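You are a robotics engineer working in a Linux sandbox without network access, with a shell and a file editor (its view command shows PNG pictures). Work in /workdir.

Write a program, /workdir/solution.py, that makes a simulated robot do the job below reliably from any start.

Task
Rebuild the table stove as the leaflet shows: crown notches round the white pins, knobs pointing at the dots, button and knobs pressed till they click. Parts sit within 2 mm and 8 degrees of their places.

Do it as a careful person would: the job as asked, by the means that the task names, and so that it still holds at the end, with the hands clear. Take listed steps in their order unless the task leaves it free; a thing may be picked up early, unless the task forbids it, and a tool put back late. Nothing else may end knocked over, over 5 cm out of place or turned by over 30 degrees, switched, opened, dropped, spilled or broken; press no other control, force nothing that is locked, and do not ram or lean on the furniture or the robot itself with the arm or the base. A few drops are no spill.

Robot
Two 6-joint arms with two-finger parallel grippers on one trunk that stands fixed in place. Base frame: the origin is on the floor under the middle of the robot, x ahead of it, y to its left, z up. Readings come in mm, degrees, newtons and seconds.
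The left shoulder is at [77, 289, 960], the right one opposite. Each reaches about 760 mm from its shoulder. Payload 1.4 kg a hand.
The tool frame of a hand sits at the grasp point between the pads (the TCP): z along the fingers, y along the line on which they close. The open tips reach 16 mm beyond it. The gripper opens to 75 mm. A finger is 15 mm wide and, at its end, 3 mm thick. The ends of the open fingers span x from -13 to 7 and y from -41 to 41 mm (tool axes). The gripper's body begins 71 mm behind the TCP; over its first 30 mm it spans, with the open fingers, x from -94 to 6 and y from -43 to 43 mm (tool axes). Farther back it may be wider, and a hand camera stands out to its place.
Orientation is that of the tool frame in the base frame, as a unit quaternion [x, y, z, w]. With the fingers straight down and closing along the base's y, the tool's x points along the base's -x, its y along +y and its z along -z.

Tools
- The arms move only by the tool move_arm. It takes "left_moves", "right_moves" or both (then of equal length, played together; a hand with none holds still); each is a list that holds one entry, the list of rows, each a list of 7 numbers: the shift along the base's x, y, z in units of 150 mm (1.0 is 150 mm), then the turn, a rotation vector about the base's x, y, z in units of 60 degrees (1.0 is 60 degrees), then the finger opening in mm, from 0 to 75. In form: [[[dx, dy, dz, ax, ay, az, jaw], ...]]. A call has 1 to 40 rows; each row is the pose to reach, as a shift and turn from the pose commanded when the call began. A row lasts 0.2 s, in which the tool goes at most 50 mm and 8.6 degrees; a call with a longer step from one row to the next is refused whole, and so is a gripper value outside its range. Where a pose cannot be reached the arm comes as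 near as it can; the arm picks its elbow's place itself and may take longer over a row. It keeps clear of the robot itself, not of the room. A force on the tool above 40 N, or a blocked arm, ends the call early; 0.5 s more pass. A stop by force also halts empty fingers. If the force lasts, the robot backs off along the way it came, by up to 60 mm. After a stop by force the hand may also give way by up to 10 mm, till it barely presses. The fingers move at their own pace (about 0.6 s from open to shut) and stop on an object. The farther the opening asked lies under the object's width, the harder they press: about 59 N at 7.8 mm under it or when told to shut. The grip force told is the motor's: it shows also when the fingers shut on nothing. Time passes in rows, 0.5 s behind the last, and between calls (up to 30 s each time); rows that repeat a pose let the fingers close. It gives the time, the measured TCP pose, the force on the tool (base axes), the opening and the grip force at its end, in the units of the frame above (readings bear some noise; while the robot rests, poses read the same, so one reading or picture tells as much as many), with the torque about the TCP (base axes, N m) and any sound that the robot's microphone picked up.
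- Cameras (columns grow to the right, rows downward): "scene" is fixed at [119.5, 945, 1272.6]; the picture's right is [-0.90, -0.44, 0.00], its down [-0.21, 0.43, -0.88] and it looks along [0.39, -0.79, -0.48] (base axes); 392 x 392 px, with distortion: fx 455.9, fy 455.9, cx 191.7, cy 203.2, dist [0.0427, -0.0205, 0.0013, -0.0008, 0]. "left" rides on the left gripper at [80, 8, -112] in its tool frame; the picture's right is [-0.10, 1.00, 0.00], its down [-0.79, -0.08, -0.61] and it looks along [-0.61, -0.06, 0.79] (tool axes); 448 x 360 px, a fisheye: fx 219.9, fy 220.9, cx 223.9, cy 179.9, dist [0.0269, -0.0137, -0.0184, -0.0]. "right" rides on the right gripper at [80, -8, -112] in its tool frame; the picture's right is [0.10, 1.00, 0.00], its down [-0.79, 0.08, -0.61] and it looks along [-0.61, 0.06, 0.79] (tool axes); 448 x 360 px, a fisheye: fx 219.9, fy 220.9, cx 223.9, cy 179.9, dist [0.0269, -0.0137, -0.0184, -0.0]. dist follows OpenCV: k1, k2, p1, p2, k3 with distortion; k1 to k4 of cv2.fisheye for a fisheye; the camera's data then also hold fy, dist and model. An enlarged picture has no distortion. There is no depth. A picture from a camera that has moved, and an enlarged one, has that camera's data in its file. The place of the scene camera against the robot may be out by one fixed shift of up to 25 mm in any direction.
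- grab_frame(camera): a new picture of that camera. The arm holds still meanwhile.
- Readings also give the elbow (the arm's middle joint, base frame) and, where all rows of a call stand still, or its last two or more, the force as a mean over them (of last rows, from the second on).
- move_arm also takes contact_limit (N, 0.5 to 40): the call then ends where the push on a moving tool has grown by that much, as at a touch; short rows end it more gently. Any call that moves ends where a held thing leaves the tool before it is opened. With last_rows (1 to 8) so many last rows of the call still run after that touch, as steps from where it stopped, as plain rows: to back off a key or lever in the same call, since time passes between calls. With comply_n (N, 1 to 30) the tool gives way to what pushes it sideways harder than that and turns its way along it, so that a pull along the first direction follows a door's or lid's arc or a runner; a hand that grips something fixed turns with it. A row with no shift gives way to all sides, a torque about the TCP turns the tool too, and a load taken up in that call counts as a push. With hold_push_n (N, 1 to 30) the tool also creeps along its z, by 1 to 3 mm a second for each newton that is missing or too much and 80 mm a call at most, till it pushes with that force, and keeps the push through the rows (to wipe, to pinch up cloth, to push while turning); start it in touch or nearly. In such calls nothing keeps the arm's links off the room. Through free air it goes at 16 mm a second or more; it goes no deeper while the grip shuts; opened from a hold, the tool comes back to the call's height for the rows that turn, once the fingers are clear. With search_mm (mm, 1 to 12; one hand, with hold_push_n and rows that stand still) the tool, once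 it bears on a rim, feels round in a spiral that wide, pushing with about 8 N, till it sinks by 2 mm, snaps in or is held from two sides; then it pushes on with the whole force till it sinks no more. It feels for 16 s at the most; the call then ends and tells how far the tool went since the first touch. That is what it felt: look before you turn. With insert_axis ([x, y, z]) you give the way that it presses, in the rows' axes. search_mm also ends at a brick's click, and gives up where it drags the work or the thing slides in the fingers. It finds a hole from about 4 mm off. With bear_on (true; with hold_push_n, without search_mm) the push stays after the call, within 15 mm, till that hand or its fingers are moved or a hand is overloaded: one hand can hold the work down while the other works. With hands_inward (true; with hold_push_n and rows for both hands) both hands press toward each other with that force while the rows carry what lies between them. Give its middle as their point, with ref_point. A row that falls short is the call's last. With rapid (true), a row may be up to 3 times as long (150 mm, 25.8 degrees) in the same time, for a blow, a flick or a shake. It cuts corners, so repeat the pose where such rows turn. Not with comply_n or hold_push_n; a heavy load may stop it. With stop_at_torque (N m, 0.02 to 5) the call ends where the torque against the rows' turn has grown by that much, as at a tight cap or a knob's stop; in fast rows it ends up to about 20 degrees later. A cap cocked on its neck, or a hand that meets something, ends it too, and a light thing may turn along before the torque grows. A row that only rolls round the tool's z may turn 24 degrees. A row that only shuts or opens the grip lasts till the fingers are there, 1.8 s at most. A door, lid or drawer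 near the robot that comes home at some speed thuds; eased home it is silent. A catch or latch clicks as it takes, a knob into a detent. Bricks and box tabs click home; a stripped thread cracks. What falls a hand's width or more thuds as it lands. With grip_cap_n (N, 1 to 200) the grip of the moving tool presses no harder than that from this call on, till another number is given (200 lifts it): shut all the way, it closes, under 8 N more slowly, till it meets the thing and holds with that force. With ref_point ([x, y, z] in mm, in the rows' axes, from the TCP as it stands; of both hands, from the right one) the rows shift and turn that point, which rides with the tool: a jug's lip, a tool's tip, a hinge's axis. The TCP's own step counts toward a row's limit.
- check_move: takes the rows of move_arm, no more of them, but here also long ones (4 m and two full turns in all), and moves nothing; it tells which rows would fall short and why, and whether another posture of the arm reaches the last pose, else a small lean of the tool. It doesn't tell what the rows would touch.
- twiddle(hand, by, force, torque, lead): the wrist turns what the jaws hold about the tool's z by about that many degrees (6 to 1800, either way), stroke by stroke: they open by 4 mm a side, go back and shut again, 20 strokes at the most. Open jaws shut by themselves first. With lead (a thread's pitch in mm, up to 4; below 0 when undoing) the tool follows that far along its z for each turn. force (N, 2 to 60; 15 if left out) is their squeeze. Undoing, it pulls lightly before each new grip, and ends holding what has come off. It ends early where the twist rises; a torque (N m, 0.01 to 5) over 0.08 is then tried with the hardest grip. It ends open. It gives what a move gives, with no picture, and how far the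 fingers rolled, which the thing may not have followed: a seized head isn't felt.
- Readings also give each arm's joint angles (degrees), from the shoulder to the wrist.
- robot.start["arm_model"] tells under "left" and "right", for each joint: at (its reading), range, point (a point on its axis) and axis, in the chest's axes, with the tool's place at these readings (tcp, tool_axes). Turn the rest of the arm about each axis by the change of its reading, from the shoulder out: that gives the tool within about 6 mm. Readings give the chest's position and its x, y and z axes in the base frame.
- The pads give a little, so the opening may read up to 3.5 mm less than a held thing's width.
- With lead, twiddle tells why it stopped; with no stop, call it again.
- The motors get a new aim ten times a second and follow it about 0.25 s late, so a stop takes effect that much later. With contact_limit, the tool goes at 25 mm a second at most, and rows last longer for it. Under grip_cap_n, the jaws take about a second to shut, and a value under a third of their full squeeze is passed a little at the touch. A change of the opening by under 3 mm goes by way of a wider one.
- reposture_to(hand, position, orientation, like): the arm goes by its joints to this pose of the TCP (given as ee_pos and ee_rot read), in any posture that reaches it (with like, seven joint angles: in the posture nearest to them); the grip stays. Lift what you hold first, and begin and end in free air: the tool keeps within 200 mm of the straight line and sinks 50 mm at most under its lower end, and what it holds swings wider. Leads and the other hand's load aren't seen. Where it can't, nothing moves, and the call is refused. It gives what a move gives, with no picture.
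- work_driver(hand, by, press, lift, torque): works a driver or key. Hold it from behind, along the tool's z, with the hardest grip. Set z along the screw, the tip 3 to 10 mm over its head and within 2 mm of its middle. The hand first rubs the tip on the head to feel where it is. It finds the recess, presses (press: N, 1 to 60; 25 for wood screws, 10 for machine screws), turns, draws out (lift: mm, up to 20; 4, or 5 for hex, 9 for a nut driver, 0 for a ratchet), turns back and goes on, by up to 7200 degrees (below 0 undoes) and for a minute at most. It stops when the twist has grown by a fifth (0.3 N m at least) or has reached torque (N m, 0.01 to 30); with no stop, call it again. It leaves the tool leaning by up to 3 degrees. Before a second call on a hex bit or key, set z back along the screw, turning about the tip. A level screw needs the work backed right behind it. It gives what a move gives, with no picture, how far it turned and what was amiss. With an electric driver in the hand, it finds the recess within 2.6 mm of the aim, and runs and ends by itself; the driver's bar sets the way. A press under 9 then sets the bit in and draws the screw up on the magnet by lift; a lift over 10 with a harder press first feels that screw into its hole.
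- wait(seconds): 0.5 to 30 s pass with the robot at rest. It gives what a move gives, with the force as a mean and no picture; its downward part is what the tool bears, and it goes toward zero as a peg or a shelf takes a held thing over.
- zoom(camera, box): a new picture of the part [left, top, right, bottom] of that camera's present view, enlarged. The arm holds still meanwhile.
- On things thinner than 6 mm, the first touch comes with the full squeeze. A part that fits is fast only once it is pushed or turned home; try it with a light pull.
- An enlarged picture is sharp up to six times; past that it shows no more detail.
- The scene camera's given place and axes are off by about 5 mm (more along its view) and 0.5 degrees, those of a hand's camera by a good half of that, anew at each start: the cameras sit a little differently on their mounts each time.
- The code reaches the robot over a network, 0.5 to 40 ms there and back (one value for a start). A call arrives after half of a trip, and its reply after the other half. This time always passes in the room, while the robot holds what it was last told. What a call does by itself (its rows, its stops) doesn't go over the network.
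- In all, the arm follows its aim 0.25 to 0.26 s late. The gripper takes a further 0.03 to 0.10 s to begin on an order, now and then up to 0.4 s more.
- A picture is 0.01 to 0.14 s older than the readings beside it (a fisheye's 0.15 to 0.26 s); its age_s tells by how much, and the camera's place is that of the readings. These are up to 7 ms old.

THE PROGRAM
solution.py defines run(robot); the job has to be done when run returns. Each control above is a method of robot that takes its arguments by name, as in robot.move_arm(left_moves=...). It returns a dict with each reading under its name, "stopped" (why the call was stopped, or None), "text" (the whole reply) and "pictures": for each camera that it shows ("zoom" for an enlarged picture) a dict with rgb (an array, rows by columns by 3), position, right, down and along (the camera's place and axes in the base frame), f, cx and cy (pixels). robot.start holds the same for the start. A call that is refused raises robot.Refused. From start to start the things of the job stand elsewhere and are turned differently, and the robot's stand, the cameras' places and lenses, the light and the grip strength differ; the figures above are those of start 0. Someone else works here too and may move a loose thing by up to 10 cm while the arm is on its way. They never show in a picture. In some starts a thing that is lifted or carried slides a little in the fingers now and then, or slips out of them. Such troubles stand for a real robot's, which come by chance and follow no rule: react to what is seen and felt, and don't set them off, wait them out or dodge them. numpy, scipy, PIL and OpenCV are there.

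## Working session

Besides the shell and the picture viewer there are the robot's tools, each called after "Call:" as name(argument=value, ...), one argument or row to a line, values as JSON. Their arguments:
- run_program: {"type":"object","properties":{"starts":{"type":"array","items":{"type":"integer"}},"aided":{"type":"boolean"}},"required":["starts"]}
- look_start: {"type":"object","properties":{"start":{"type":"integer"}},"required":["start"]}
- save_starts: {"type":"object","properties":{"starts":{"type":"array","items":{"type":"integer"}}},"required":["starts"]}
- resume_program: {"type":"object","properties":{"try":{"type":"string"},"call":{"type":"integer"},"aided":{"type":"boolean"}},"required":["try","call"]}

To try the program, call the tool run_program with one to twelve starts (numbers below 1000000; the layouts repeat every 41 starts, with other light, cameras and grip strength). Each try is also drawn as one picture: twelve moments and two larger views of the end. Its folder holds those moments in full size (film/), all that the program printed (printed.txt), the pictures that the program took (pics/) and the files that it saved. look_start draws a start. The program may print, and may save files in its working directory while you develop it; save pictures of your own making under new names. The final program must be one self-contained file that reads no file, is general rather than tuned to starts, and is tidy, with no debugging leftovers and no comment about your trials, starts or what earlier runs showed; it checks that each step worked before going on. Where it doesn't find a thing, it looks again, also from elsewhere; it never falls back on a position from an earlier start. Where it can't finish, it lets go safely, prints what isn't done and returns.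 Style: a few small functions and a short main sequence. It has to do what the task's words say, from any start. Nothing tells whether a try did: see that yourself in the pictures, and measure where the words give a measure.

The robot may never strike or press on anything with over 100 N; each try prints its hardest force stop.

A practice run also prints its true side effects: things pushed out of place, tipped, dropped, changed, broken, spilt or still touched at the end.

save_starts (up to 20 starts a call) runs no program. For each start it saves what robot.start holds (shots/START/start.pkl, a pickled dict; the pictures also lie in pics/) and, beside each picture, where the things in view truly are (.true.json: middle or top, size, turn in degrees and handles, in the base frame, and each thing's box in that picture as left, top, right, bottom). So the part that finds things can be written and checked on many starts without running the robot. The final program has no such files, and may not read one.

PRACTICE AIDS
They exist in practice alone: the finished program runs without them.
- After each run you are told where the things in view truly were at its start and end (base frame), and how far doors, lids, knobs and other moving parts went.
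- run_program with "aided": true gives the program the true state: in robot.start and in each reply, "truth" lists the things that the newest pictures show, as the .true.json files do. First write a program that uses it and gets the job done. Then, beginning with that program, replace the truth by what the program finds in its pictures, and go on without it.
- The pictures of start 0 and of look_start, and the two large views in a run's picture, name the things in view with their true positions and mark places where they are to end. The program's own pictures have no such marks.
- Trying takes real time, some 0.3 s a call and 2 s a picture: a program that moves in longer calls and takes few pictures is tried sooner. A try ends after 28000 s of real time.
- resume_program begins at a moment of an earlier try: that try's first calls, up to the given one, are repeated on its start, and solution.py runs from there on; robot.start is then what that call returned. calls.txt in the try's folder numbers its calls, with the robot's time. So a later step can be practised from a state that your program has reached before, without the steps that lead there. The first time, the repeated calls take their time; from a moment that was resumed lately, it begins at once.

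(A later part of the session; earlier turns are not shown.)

```bash
cd /workdir; for s in 21 17 22; do echo == $s; grep -n "Traceback\|File\|^    " runs/023_start$s/all.txt | head -0; grep -E "^ *[0-9]+ +[0-9]+ " runs/023_start$s/all.txt | tail -n 24 | cut -c1-190; done; grep -E "FLIP|no flip|flip failed|LEG turn|Trying|v[0-9]+ \[" runs/023_start21/all.txt | tail -n +12 | cut -c1-130
```

```text
== 21
 227  546 LEG turn small crown right cost 31.4 tilt 135 off 0 [ 336. -201.  773.] -> [422. 181. 818.]
 230  558   v70 measure_loose 0.81 [ 0.1 -0.3  0.   0.8 -0.3 -1.1]
 233  562   v71 measure_loose 0.80 [-0.   0.   0.   0.3  0.1  0.3]
 238  569   lower short 5.6 [ 0.5 -1. ] F [-2.4  1.1 18.6]
 240  572 Trying again: the fingers missed the small crown
 242  575 v72 [ 336. -200.  748.] small crown 0.83 [ 336. -201.  773.] tilt 180
 242  575 LEG turn small crown right cost 33.8 tilt 135 off 0 [ 336. -201.  773.] -> [422. 181. 818.]
 244  580   v74 measure_loose 0.80 [ 0.2 -0.1  0.  -0.1  0.9 -0.2]
 248  585   v75 measure_loose 0.84 [ 0.   0.1  0.  -0.5 -1.  -0.1]
 251  590   move r {'contact_limit': 16} [6.4 0.4] z 770.7 F [ 0.3  0.8 -0.7] stopped in row 7 (right hand): the force on the tool changed by as much as was asked; the commanded pose now lie
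 252  591   move r {'contact_limit': 16} [7.42 1.14] z 772.3 F [-0.3  0.5  0.5] stopped in row 3 (right hand): the force on the tool changed by as much as was asked; the commanded pose now l
 252  591   lower short 7.2 [ 0.7 -1.7] F [-0.3  0.5  0.5]
 254  593 Trying again: the fingers missed the small crown
 256  597 v76 [ 337. -201.  748.] small crown 0.81 [ 337. -201.  773.] tilt 180
 256  597 LEG turn small crown right cost 36.9 tilt 140 off 0 [ 337. -201.  773.] -> [402. -60. 818.]
 259  608   v78 measure_loose 0.84 [-0.1 -0.5 -0.  -0.8  3.4  0.4]
 262  613   v79 measure_loose 0.87 [-0.   0.1  0.   0.7  1.3 -0.3]
 266  619   move r {'contact_limit': 16} [1.61 0.29] z 768.3 F [-0.7 -0.7  4.9] stopped in row 8 (right hand): the force on the tool changed by as much as was asked; the commanded pose now l
 267  620   move r {'contact_limit': 16} [3.72 0.55] z 768.8 F [-3.1 -0.6  6.1] stopped in row 3 (right hand): the force on the tool changed by as much as was asked; the commanded pose now l
 267  620   lower short 3.6 [0.3 0.6] F [-3.1 -0.6  6.1]
 269  623   gap 46.1 off [ 0.4  0.8  0.2  1.4 -0.8  3.8]
 272  630   v80 measure_held 0.47 [-0.7 -2.7 -0.  -2.   0.  -0.1]
 272  630 ; return f
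 272  630 END calls 272 pics 77 real 1209 cpu 151
== 17
 445  890   press True calls 1 [ 0.1  0.4 -0.5] F [-2.3  0.   0.2]
 448  893   v132 misplacement 0.79 [-0.1  0.5  0.  -1.3  0.3  0.4]
 449  893   v133 stove 0.86 [-0.1  0.1 -0.1 -0.7  1.5 -0.3]
 449  893   seated? large flame ring [0.03 0.   0.29 0.01 0.38]
 449  893 LEG seat small cap right cost 4.8 tilt 30 off 0 [ 263. -417.  740.] -> [503.  42. 831.]
 453  904   v135 measure_loose 0.92 [-0.6  0.5  0.   2.3 -0.8 -1.7]
 456  908   v136 measure_loose 0.86 [-0.2  0.1  0.   0.2  0.7  0. ]
 461  916   gap 40.6 off [ 0.1 -0.1  0.1 -0.6  1.2  0.2]
 464  923   v137 measure_held 0.69 [-0.5  0.2  0.   2.9 -1.5  0.4]
 465  923   v138 stove 0.67 [ 0.3  0.5  0.5 -1.2  1.7 -0.8]
 469  927   v139 measure_held 0.66 [ 0.1  0.3 -0.  -0.2 -0.1 -0.1]
 470  927   v140 stove 0.71 [ 0.1  0.4  0.2 -0.6  0.5 -0.9]
 474  933   insert True calls 1 [-1.  -0.3 -0.4] F [1.5 0.1 5.4]
 475  934   press True calls 1 [-0.8 -0.6  0. ] F [-0.8 -0.9  2.6]
 478  938   v141 misplacement 0.87 [ 0.  -0.   0.  -0.9 -1.  -0.4]
 479  938   v142 stove 0.74 [ 0.1  0.2  0.2 -0.9  0.1 -0.6]
 479  938   seated? small cap [0.02 0.   0.18 0.22 0.34]
 479  938 LEG turn large cap left cost 45.1 tilt 140 off 0 [319. 384. 758.] -> [450.  41. 823.]
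 483  950   v144 measure_loose 0.53 [ 1.3  0.6 -0.  -4.5 -3.4 -2.6]
 486  954   v145 measure_loose 0.55 [-0.1 -0.1  0.  -0.5  0.5 -0.1]
 494  966   gap 50.3 off [ 0.4  0.1  0.  -0.4 -0.7  0.8]
 497  972   v146 measure_held 0.47 [-0.2  0.1 -0.   0.3  1.1  0.5]
 497  972 ; return f
 497  972 END calls 497 pics 132 real 1715 cpu 170
== 22
 485 1046 v195 [ 308. -178.  748.] nothing
 487 1051 v196 [ 402. -106.  748.] nothing
 489 1055 v197 [434. 130. 802.] nothing
 491 1059 v198 [ 424. -112.  748.] nothing
 493 1064 v199 [ 314. -158.  748.] nothing
 496 1072 v200 [490. 352. 802.] nothing
 498 1078 v201 [426. -86. 748.] nothing
 498 1078 FLIP button 120 [ 600. -133.  820.]
 501 1092   v202 measure_loose 0.62 [ 0.4  0.5 -0.  -0.4  3.1 -0.9]
 506 1099   v203 measure_loose 0.51 [ 2.7  0.8 -0.   0.1  0.7  0.5]
 514 1110   gap 17.0 off [ 0.2  0.2  0.1 -0.8  0.9 -0.1]
 517 1117   v204 measure_held 0.57 [ 0.5 -0.4  0.  -1.3 -1.3 -0.2]
 523 1127 v205 [ 600. -140.  740.] nothing
 529 1134 scan 3 views ['knob', 'button']
 531 1138 v210 [ 614. -192.  740.] button 0.56 [ 618. -185.  748.] tilt 90
 533 1140 v211 [ 604. -196.  740.] nothing
 533 1140 LEG turn small crown right cost 31.5 tilt 135 off 0 [ 526. -169.  772.] -> [340. 102. 818.]
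 535 1145   v213 measure_loose 0.78 [-0.2 -0.1 -0.  -0.2  2.3  0.6]
 538 1149   v214 measure_loose 0.76 [-0.   0.  -0.   0.7  2.1 -0.2]
 543 1156   lower short 3.4 [0.5 0.8] F [-1.4 -0.8  9.2]
 545 1160   gap 46.5 off [ 0.6 -0.3  0.2  0.6 -0.6  4.1]
 548 1167   v215 measure_held 0.36 [ 0.8 -3.   0.  -1.5 -0.5 -0.5]
 548 1167 ; return f
 548 1167 END calls 548 pics 206 real 1937 cpu 256
 107  304 FLIP small crown 120 [ 368. -228.  823.]
 131  349 v50 [ 360. -221.  748.] small crown 0.81 [ 336. -201.  773.] tilt 180
 131  349 FLIP large cap 120 [ 440. -235.  841.]
 137  364 flip failed the large cap is not where it lay
 137  364 FLIP small cap 120 [484. 336. 836.]
 164  419 v56 [479. 340. 748.] small cap 0.71 [464. 353. 756.] tilt 180
 164  419 FLIP knob 120 [ 366. -314.  814.]
 186  465 v60 [ 361. -320.  748.] knob 0.79 [ 377. -303.  758.] tilt 90
 186  465 FLIP knob 110 [ 407. -247.  812.]
 207  509 v64 [ 400. -240.  748.] knob 0.78 [ 415. -253.  758.] tilt 89
 207  509 FLIP button 120 [ 500. -213.  828.]
 227  546 v68 [ 500. -221.  748.] button 0.84 [ 501. -204.  753.] tilt 90
 227  546 LEG turn small crown right cost 31.4 tilt 135 off 0 [ 336. -201.  773.] -> [422. 181. 818.]
 240  572 Trying again: the fingers missed the small crown
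 242  575 v72 [ 336. -200.  748.] small crown 0.83 [ 336. -201.  773.] tilt 180
 242  575 LEG turn small crown right cost 33.8 tilt 135 off 0 [ 336. -201.  773.] -> [422. 181. 818.]
 254  593 Trying again: the fingers missed the small crown
 256  597 v76 [ 337. -201.  748.] small crown 0.81 [ 337. -201.  773.] tilt 180
 256  597 LEG turn small crown right cost 36.9 tilt 140 off 0 [ 337. -201.  773.] -> [402. -60. 818.]
```

```bash
cd /workdir; ls; ls src dev; wc -l src/*; cat dev/build.sh
```

```text
__pycache__
dev
pics
runs
shots
solution.py
src
start0
v
dev:
build.sh
cal1.py
cal2.py
cal3.py
caps.pkl
dbg0.py
dbg1.py
dbg2.py
dim1.py
dim2.py
dimfit.py
e1.py
e2.py
e3.py
e4.py
e5.py
e6.py
e7.py
e8.py
e9.py
ed.py
explib.py
explib2.py
fit.py
fr1.py
geo.py
joint.pkl
joint.py
joint2.pkl
kin.py
lay.py
mont.py
o1.txt
o2.txt
obs1.pkl
old_views.py
oldv.pkl
parts.py
parts2.py
parts3.py
parts4.py
parts5.py
poses.pkl
res.py
resume.py
sol.py
src_017
src_018
st.py
t1.py
t10.py
t11.py
t12.py
t13.py
t14.py
t15.py
t16.py
t17.py
t18.py
t19.py
t2.py
t20.py
t21.py
t22.py
t23.py
t24.py
t25.py
t26.py
t27.py
t28.py
t3.py
t30.py
t31.py
t32.py
t33.py
t34.py
t35.py
t36.py
t37.py
t38.py
t39.py
t4.py
t40.py
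t41.py
t42.py
t43.py
t44.py
t45.py
t46.py
t47.py
t48.py
t49.py
t5.py
t6.py
t7.py
t8.py
t9.py
truths.pkl
ut.py

src:
s1_geo.py
s2_kin.py
s3_shape.py
s4_things.py
s5_view.py
s6_arm.py
s7_cal.py
s8_bench.py
s9a_plan.py
s9b_act.py
   95 src/s1_geo.py
   50 src/s2_kin.py
  105 src/s3_shape.py
  165 src/s4_things.py
  165 src/s5_view.py
  162 src/s6_arm.py
  147 src/s7_cal.py
  323 src/s8_bench.py
  154 src/s9a_plan.py
  321 src/s9b_act.py
 1687 total
#!/bin/bash
# usage: build.sh [extra files appended]; makes dev/sol.py (library) and solution.py
cd /workdir; cat src/s*.py > dev/sol.py; cat src/s*.py "$@" > solution.py
```

```bash
cd /workdir; cat src/s1_geo.py src/s2_kin.py src/s3_shape.py src/s4_things.py
```

```text
"""Rebuilds the table stove in the leaflet's order: crowns, flame rings, caps, pan supports, button and knobs.

Each arm is first calibrated on pictures of the stove. Every part is then found by fitting its shape to the hand
camera's pictures, measured again in the fingers, set on its seat and checked there. Units: mm, degrees, newtons.
Poses are 4 x 4 matrices; most functions also take arrays of them.
"""
from contextlib import suppress
from dataclasses import dataclass, replace
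from functools import cached_property
from itertools import product

import cv2
import numpy as np
from numpy.linalg import inv, norm
from scipy.optimize import least_squares
from scipy.spatial.transform import Rotation


# ---------------------------------------------------------------- geometry

def sin(degrees):
    return np.sin(np.radians(degrees))


def cos(degrees):
    return np.cos(np.radians(degrees))


def angle(y, x):
    return np.degrees(np.arctan2(y, x))


def unit(v):
    return v / (norm(v, axis=-1, keepdims=True) + 1e-12)


def shift(x, y, z):
    pose = np.zeros(np.broadcast(x, y, z).shape + (4, 4)) + np.eye(4)
    pose[..., 0, 3], pose[..., 1, 3], pose[..., 2, 3] = x, y, z
    return pose


def turn(axis, degrees):
    i, j = {"x": (1, 2), "y": (2, 0), "z": (0, 1)}[axis]
    pose = np.zeros(np.shape(degrees) + (4, 4)) + np.eye(4)
    pose[..., i, i] = pose[..., j, j] = cos(degrees)
    pose[..., j, i], pose[..., i, j] = sin(degrees), -sin(degrees)
    return pose


def pose_of(rotation, position):
    pose = shift(*np.moveaxis(np.asarray(position, float), -1, 0))
    pose[..., :3, :3] = rotation.as_matrix()
    return pose


def from_twist(twist):
    """The pose for six numbers: a rotation vector, then a shift."""
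    return pose_of(Rotation.from_rotvec(twist[..., :3], degrees=True), twist[..., 3:])


def to_twist(pose):
    return np.concatenate([Rotation.from_matrix(pose[..., :3, :3]).as_rotvec(degrees=True), pose[..., :3, 3]], -1)


def apply(pose, points):
    points = np.asarray(points, float)
    origin = pose[..., :3, 3] if points.ndim == 1 else pose[..., None, :3, 3]
    return points @ np.swapaxes(pose[..., :3, :3], -1, -2) + origin


def apart(a, b):
    """Distance and angle between two poses."""
    twist = to_twist(inv(a) @ b)
    return norm(twist[3:]), norm(twist[:3])


def lean(pose):
    """Angle between a pose's z axis and the vertical."""
    return np.degrees(np.arccos(np.clip(pose[..., 2, 2], -1, 1)))


def heading(pose):
    return angle(pose[..., 1, 0] - pose[..., 0, 1], pose[..., 0, 0] + pose[..., 1, 1])


def slant(pose):
    """By how much a pose's z axis is off the vertical or the horizontal."""
    return abs((lean(pose) + 45) % 90 - 45)


def raised(pose, height):
    return shift(0, 0, height) @ pose


# ---------------------------------------------------------------- the arm's kinematics

UPPER_ARM, FOREARM, ELBOW_OFFSET = 264.0, np.hypot(245, 60), angle(60, 245)
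JOINT_LOW = np.array([-140, -80, 29, -85, -84, -115])
JOINT_HIGH = np.array([140, 112, 168, 85, 84, 115])
FINGERS_DOWN = turn("y", 180)


def forward(foot, joints):
    """Tool pose for the six joint angles of the arm that stands at foot."""
    swing, shoulder, elbow, wrist, yaw, roll = np.moveaxis(joints, -1, 0)
    forearm, pitch = shoulder + elbow - ELBOW_OFFSET, shoulder + elbow + wrist - 90
    out = 20 + UPPER_ARM * sin(shoulder) + FOREARM * sin(forearm) + 74.2 * cos(pitch)
    up = UPPER_ARM * cos(shoulder) + FOREARM * cos(forearm) - 74.2 * sin(pitch)
    hand = turn("y", pitch) @ turn("z", yaw) @ turn("x", roll) @ turn("y", 90) @ shift(44, 0, 166.2)
    return shift(*foot) @ turn("z", swing) @ shift(out, 0, up) @ hand


def inverse(foot, tool):
    """Joint angles for a tool pose. Beyond its reach the elbow comes out straight, which is outside its limits."""
    x, y, z = np.moveaxis(apply(tool, [-44, 0, -166.2]) - foot, -1, 0)
    swing = angle(y, x)
    hand = turn("z", -swing) @ tool
    pitch, yaw = angle(-hand[..., 2, 2], hand[..., 0, 2]), np.degrees(np.arcsin(np.clip(hand[..., 1, 2], -1, 1)))
    rest = turn("z", -yaw) @ turn("y", -pitch) @ hand
    out, up = np.hypot(x, y) - 20 - 74.2 * cos(pitch), z + 74.2 * sin(pitch)
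    cosine = (out ** 2 + up ** 2 - UPPER_ARM ** 2 - FOREARM ** 2) / (2 * UPPER_ARM * FOREARM)
    bend = np.degrees(np.arccos(np.clip(cosine, -1, 1)))
    shoulder = angle(out, up) - angle(FOREARM * sin(bend), UPPER_ARM + FOREARM * cos(bend))
    elbow = bend + ELBOW_OFFSET
    roll = angle(rest[..., 2, 1], rest[..., 1, 1])
    return np.stack([swing, shoulder, elbow, pitch + 90 - shoulder - elbow, yaw, roll], -1)


def nudge(joints, way):
    """The change of the joints that shifts the tool by a short way, to first order."""
    return (inverse(-0.001 * way, forward(np.zeros(3), joints)) - joints) / 0.001


def sag(flaws, joints):
    """Errors of the joint readings: six offsets, and a give under the arm's weight."""
    _, shoulder, elbow, wrist, yaw, _ = np.moveaxis(joints, -1, 0)
    pitch = shoulder + elbow + wrist - 90
    at_wrist = cos(pitch) * (0.9 + 0.45 * cos(yaw))
    at_elbow = at_wrist + 4.7 * sin(shoulder + elbow - ELBOW_OFFSET)
    at_shoulder = at_elbow + 7.7 * sin(shoulder)
    torques = np.stack([0 * yaw, at_shoulder, at_elbow, at_wrist, -0.45 * sin(pitch) * sin(yaw), 0 * yaw], -1)
    return flaws[:6] + torques * np.r_[0, flaws[6:10], 0]


# ---------------------------------------------------------------- shapes

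def circle(x, y, z, radius):
    around = np.arange(0, 360, 22.5)
    return np.c_[x + radius * cos(around), y + radius * sin(around), z + 0 * around]


class Shape:
    """The edges that a camera sees of a thing.

    bodies: (x, y, profile) of turned solids. A profile is a loop of corners (radius, height), from the bottom outward;
    a corner with a third entry is too soft or dark to show unless it forms the outline.
    marks: lines of points drawn on the thing.  wires: (radius, line of points) of round rods.
    notch: half the width of a cut in the rim on the x axis.
    plate: (points, outward headings, profile) of a straight-sided plate.
    """

    def __init__(self, bodies=(), marks=(), wires=(), notch=0.0, plate=((), (), ())):
        rims, walls, slabs = [np.empty((0, 13))] + [self.rim(*plate, k) for k in range(1, len(plate[2]) - 1)], [], []
        self.hulls = [np.array(line) + [0, 0, r] for r, line in wires]
        for x, y, corners in bodies:
            profile = np.array([corner[:2] for corner in corners], float)
            for k, ((r, z), (dr, dz)) in enumerate(zip(profile, np.roll(profile, -1, 0) - profile)):
                if r > 0:
                    rim = self.rim((x, y), np.linspace(0, 360, int(np.clip(4 * r, 12, 72)), endpoint=False), corners, k)
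                    rims.append(rim[(abs(rim[:, 1]) >= notch) | (rim[:, 0] < 0.8 * profile[:, 0].max())])
                self.hulls.append(np.vstack([circle(x, y, z, r), circle(x, y, z + dz, r + dr)]))
                if r > 0 and dz > 3:
                    walls += [(x, y, r + t * dr, z + t * dz, dr / dz, side)
                              for t in np.linspace(0.2, 0.8, int(dz / 2)) for side in (1, -1)]
            slabs += [(x, y, *slab) for slab in self.slices(profile)]
        self.marks = np.vstack([np.empty((0, 6))] + [self.sample(line, 1.0) for line in marks])
        self.wires = np.vstack([np.empty((0, 7))] + [np.insert(self.sample(line, 3.0), 6, r, 1) for r, line in wires])
        self.rims = np.vstack(rims)
        self.walls, self.slabs = np.reshape(walls, (-1, 6)).T, np.reshape(slabs, (-1, 6)).T
        self.points = np.vstack([self.rims[:, :3], self.wires[:, :3]])
        self.radius, self.height = norm(self.points[:, :2], axis=1).max(), self.points[:, 2].max()
        self.middle = np.array([0, 0, self.height / 2])

    @staticmethod
    def rim(origins, outward, corners, k):
        """A profile's corner along a rim: rows of point, direction, the normals of its two faces, and whether it shows."""
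        before, (r, z), after = (np.array(corners[n % len(corners)][:2]) for n in (k - 1, k, k + 1))
        x, y, ones = cos(outward), sin(outward), np.ones(len(outward))
        faces = [np.c_[up * x, up * y, -out * ones] for out, up in ((r, z) - before, after - (r, z))]
        return np.c_[origins + r * np.c_[x, y], z * ones, -y, x, 0 * ones, faces[0], faces[1], ones * (len(corners[k]) == 2)]

    @staticmethod
    def sample(line, gap):
        """Points along a line, each with the line's direction."""
        line = np.array(line, float)
        return np.array([np.r_[a + (b - a) * (k + 0.5) / n, unit(b - a)] for a, b in zip(line, line[1:])
                         for n in [max(1, round(norm(b - a) / gap))] for k in range(n)])

    @staticmethod
    def slices(profile):
        """Flat rings (inner and outer radius, bottom, top) that fill a turned solid."""
        (r0, z0), (r1, z1) = profile.T, np.roll(profile, -1, 0).T
        levels = np.unique(z0)
        for low, high in zip(levels, levels[1:]):
            k = (z0 < (low + high) / 2) != (z1 < (low + high) / 2)
            radii = np.array([np.sort(r0[k] + (z - z0[k]) / (z1[k] - z0[k]) * (r1[k] - r0[k])) for z in (low, high)])
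            yield radii[:, 0].max() + 0.05 if radii[:, 0].any() else -1, radii[:, -1].min() - 0.05, low + 0.02, high - 0.02

    def hidden(self, points, eye):
        x, y, inner, outer, low, high = self.slabs
        ray = eye - points + 1e-6
        x, y, dx, dy = points[:, :1] - x, points[:, 1:2] - y, ray[:, :1], ray[:, 1:2]
        a, b = (low - points[:, 2:]) / ray[:, 2:], (high - points[:, 2:]) / ray[:, 2:]
        enter, leave = np.maximum(np.minimum(a, b), 0), np.minimum(np.maximum(a, b), 1)
        nearest = np.clip(-(x * dx + y * dy) / (dx * dx + dy * dy), enter, leave)
        r0, r1, r = ((x + t * dx) ** 2 + (y + t * dy) ** 2 for t in (enter, leave, nearest))
        return ((leave > enter) & (r < outer * abs(outer)) & (np.maximum(r0, r1) > inner * abs(inner))).any(1)

    def edges(self, eye):
        """The edges and outlines seen from eye: rows of point, direction, and which side is the lighter one, if known."""
        x, y, r, z, slope, side = self.walls
        grazing = (r + slope * (eye[2] - z)) / np.hypot(eye[0] - x, eye[1] - y)
        a = angle(eye[1] - y, eye[0] - x) + side * np.degrees(np.arccos(np.clip(grazing, -1, 1)))
        walls = np.c_[x + r * cos(a), y + r * sin(a), z, slope * cos(a), slope * sin(a), 1 + 0 * a][abs(grazing) < 0.95]
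        across = unit(np.cross(self.wires[:, 3:6], eye - self.wires[:, :3])) * self.wires[:, 6:]
        wires = [np.insert(self.wires[:, :6] + side * np.c_[across, 0 * across], 6, -side, 1) for side in (1, -1)]
        before, after = (((eye - self.rims[:, :3]) * self.rims[:, k:k + 3]).sum(1) > 0 for k in (6, 9))
        rims = self.rims[np.where(self.rims[:, 12], before | after, before != after), :6]
        edges = np.vstack([np.insert(np.vstack([rims, walls, self.marks]), 6, 0, 1), *wires])
        return edges[~self.hidden(edges[:, :3], eye)]


class Assembly:
    """The edges of several things, each a shape and a pose, as far as they lie within span of a middle."""
    radius = 25.0

    def __init__(self, members, middle, span):
        self.members, self.middle, self.span = members, middle, span

    def edges(self, eye):
        edges = [shape.edges(apply(inv(pose), eye)) for shape, pose in self.members]
        edges = np.vstack([np.c_[apply(pose, own[:, :3]), own[:, 3:6] @ pose[:3, :3].T, own[:, 6]]
                           for own, (_, pose) in zip(edges, self.members)])
        edges = edges[norm(edges[:, :2] - self.middle[:2], axis=1) < self.span]
        for shape, pose in self.members:
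            edges = edges[~shape.hidden(apply(inv(pose), edges[:, :3]), apply(inv(pose), eye))]
        return edges


# ---------------------------------------------------------------- the things of the job

TABLE, BOARD, STOVE_TOP = 740.0, 748.0, 802.0
BURNER_Y, SOCKET, STEM_X = 88.0, 45.0, -115.0
SOCKETS = np.array([(x * SOCKET, side * BURNER_Y + y * SOCKET, 3.5) for side in (1, -1) for x in (1, -1) for y in (1, -1)])
SOFT = None


def peg(radius, height, chamfer):
    return [(0, 0), (radius, 0), (radius, height - chamfer, SOFT), (radius - chamfer, height, SOFT), (0, height)]


def stove_shape(large_side):
    """The bare stove. Its frame lies on the top between the burners, with x toward the white pins."""
    bodies = [(x, y, [(0, 0), (7.3, 0), (7.3, 5.1, SOFT), (0, 5.1)]) for x, y, _ in SOCKETS]
    for side, radius, bore, pin in ((large_side, 21, 11.25, 25.1), (-large_side, 15.95, 8.3, 20.1)):
        y = side * BURNER_Y
        base = [(0, 0), (radius, 0), (radius, 13.1), (radius - 0.5, 13.6), (bore + 1.2, 13.6), (bore, 12.4),
                (bore, 1, SOFT), (0, 1)]
        bodies += [(0, y, [(0, -1), (46.95, 0), (0, 0)]), (0, y, base), (pin, y, peg(1.8, 25, 1)),
                   (STEM_X, y, peg(2.9, 10.6, 1.2)), (-90.45, y, [(0, -1), (2.8, 0.1), (0, 0.1)])]
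    border = np.array([(x, y, way) for x, way in ((-147.95, 180), (92.25, 0)) for y in range(-168, 169, 4)]
                      + [(x, y, way) for y, way in ((-180, -90), (180, 90)) for x in range(-136, 82, 4)])
    edge = [(-9, -8.2), (-0.8, -8.2, SOFT), (0, -7.4, SOFT), (0, -4, SOFT), (-1.2, -1.2, SOFT), (-4, 0, SOFT), (-9, 0)]
    return Shape(bodies + [(STEM_X, 0, peg(2.9, 10.6, 1.2))], plate=(border[:, :2], border[:, 2], edge))


def crown_shape(rim, spigot, hub, hole):
    profile = [(hole, 0), (spigot - 1.2, 0), (spigot, 1.2, SOFT), (spigot, 12, SOFT), (rim - 1, 12), (rim, 13), (rim, 20),
               (rim - 1, 21), (hub, 21, SOFT), (hub, 24.5), (hub - 1, 25.5), (hole, 25.5)]
    notch = [(rim - 1.2, 3, 21.05), (rim - 8, 3, 21.05), (rim - 8, -3, 21.05), (rim - 1.2, -3, 21.05)]
    return Shape([(0, 0, profile)], [notch], notch=3.3)


def ring_shape(rim, hole):
    return Shape([(0, 0, [(hole + 0.8, 0, SOFT), (rim - 0.5, 0, SOFT), (rim, 0.45), (rim, 10.55), (rim - 0.5, 11.05), (hole + 0.8, 11.05),
                          (hole, 10.25), (hole, 0.8)])])


def cap_shape(rim, spigot):
    dome = [(0.7 * rim, 11, SOFT), (0.35 * rim, 11.8, SOFT), (0, 12)]
    return Shape([(0, 0, [(0, 0), (spigot - 1, 0), (spigot, 1), (spigot, 5.5, SOFT), (rim, 5.5), (rim, 10)] + dome)])


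def support_shape():
    legs = [(2.75, [(x, y, 0), (x, y, 49.2), (0.47 * x, 0.47 * y, 50)]) for x in (SOCKET, -SOCKET) for y in (SOCKET, -SOCKET)]
    return Shape(wires=legs + [(2.8, [(63.65 * cos(a), 63.65 * sin(a), 19.9) for a in range(0, 361, 15)])])


def knob_shape():
    pointer = [(1, 1.2, 21.5), (13, 1.2, 21.5), (13, -1.2, 21.5), (1, -1.2, 21.5), (1, 1.2, 21.5)]
    profile = [(0, 10), (3.3, 10, SOFT), (3.3, 1.1, SOFT), (4.4, 0), (16.95, 0), (16.95, 4), (14.95, 6.1), (14, 18, SOFT),
               (12.45, 21), (0, 21)]
    return Shape([(0, 0, profile)], [pointer])


def button_shape():
    groove = [(9.02 * cos(a), 9.02 * sin(a), 12.2) for a in range(0, 361, 15)]
    profile = [(0, 10), (3.3, 10, SOFT), (3.3, 0), (8.57, 0, SOFT), (8.97, 0.4, SOFT), (8.97, 14.9, SOFT), (7, 17.05), (0, 17.05)]
    return Shape([(0, 0, profile)], [groove])


@dataclass(eq=False)
class Kind:
    name: str
    shape: Shape
    colour: str
    width: float    # between the fingers
    waist: float    # height at which it is gripped
    turns: int      # in how many headings it fits its seat; 0 for any
    rests: tuple    # the leans at which it can lie
    count: int = 1

    @property
    def spin_leeway(self):
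        """How far a fit may turn the part about its axis. A notch or pointer is too small to be found that way."""
        return 6 if self.turns > 1 else 0.03


CROWNS = [Kind("large crown", crown_shape(28.95, 11, 14.95, 7.95), "grey", 58, 15, 1, (0, 180)),
          Kind("small crown", crown_shape(23.95, 8, 9.95, 4.95), "grey", 48, 15, 1, (0, 180))]
RINGS = [Kind("large flame ring", ring_shape(21.45, 15.45), "brass", 42, 7.2, 0, (0, 90)),
         Kind("small flame ring", ring_shape(16.47, 10.46), "brass", 32, 7.2, 0, (0, 90))]
CAPS = [Kind("large cap", cap_shape(26.05, 14.9), "black", 52, 7.2, 0, (0, 180)),
        Kind("small cap", cap_shape(21, 9.9), "black", 42, 7.2, 0, (0, 180))]
SUPPORT = Kind("pan support", support_shape(), "black", 5.6, 46, 4, (0,), 2)
KNOB = Kind("knob", knob_shape(), "black", 28, 12, 1, (0, 90, 180), 2)
BUTTON = Kind("button", button_shape(), "red", 18, 10, 0, (0, 90, 180))
KINDS = CROWNS + RINGS + CAPS + [SUPPORT, KNOB, BUTTON]


def finger_hulls(gap):
    """Corner points, in the tool frame, of convex pieces that enclose the fingers and the gripper's body."""
    levels = [(16.5, -1.5, 3.2), (-14, -16, 9), (-45, -42, 22), (-66, -75, 28)]
    rings = {side: [[(x, side * (gap / 2 + y), z) for x in (7.5, back) for y in (0, thick)] for z, back, thick in levels]
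             for side in (1, -1)}
    body = [(x, y, z) for x in (8, -94) for y in (-65, 65) for z in (-64, -110)]
    return [np.array(a + b) for ring in rings.values() for a, b in zip(ring, ring[1:])] + [np.array(body)]


def hand_points(gap):
    """Points on the hand's outside, in the tool frame, too close for a wire to pass. The first fourteen are the fingertips."""
    finger = [(x, 1.5 + 0.26 * (16 - z) * min((16 - z) / 30, 1), z)
              for z, count in ((16, 3), (9, 2), (2, 2), (-10, 3), (-22, 4), (-34, 4), (-46, 5), (-58, 6))
              for x in np.linspace(7, -1 - 0.93 * (16 - z), count)]
    fingers = [(x, side * (gap / 2 + y), z) for x, y, z in finger for side in (1, -1)]
    body = [(x, y, -71) for x in range(-94, 7, 20) for y in range(-50, 51, 20)]
    wrist = [(-44 + x, y, z) for z in (-120, -180, -240) for x, y in ((40, 0), (0, 42), (0, -42), (-60, 0))]
    camera = [(x, y, z) for x, z in ((89, -104), (70, -119), (104, -124)) for y in (-20, 0, 20)] + [(35, 0, -122)]
    return np.array(fingers + body + wrist + camera, float)


EYE = (80, 0, -112)
HAND_BALLS = np.array([(-43, 0, -73, 82), (89, 0, -118, 29), (-10, 36, -17, 32), (-10, -36, -17, 32)])   # middle, radius


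def block(x0, x1, y0, y1, top):
    return np.array([(x0, y0, top), (x1, y0, top), (x1, y1, top), (x0, y1, top)], float)


ROBOT_BASE = [block(0, 165, -420, 420, 850), block(0, 120, 245, 355, 1020), block(0, 120, -355, -245, 1020)]


def surroundings(x, y, doubt=0, parts=()):
    """What stands round a stove whose box is at x, y: the robot's base, the leaflet that leans back, and the walls.

    parts: (x, y, radius) of loose things. The leaflet's place is known only roughly, but it ends short of them.
    """
    beside = [(at - y, radius + 18) for ahead, at, radius in parts if ahead + radius + 18 > x + 145]
    right = max([-258 - doubt] + [at + room for at, room in beside if at < -200])
    left = min([198 + doubt] + [at - room for at, room in beside if at > 150])
    leaflet = [block(x + 145 + 0.55 * z, x + 420, y + right, y + left, TABLE + z + 14) for z in range(0, 266, 14)]
    return ROBOT_BASE + leaflet + [block(0, 960, -800, y - 730 + doubt / 2, 2000), block(x + 420, 960, -800, 800, 2000)]


class Terrain:
    """A height map, in cells of 2 mm, of all that the hand has to keep off.

    Each obstacle is a set of points, whose hull and top count. They stand on the ground, a height or a map of heights.
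    """
    SIZE = (480, 800)

    def __init__(self, obstacles, ground=TABLE):
        heights = np.zeros(self.SIZE, np.float32)
        for points in sorted(obstacles, key=lambda points: points[:, 2].max()):
            cv2.fillConvexPoly(heights, cv2.convexHull(self.cells(points)[:, ::-1].copy()), float(points[:, 2].max()))
        self.heights = np.maximum(heights, ground).astype(np.float32)
        self.widened = {margin: cv2.dilate(self.heights, disc(margin + 1)) for margin in (2, 6, 16)}

    @classmethod
    def cells(cls, points):
        return np.clip(np.round((points[..., :2] + [0, 800]) / 2), 0, np.array(cls.SIZE) - 1).astype(np.int32)

    @classmethod
    def places(cls, height):
        return np.stack(np.broadcast_arrays(*(2.0 * np.indices(cls.SIZE) - [[[0]], [[800]]]), height), -1)

    def depth(self, points, margin):
        """How deep points lie in the obstacles, these being widened by a margin of 2, 6 or 16 mm."""
        i, j = np.moveaxis(self.cells(points), -1, 0)
        return self.widened[margin][i, j] - points[..., 2]


def disc(diameter):
    return cv2.getStructuringElement(cv2.MORPH_ELLIPSE, (int(diameter) | 1,) * 2)
```

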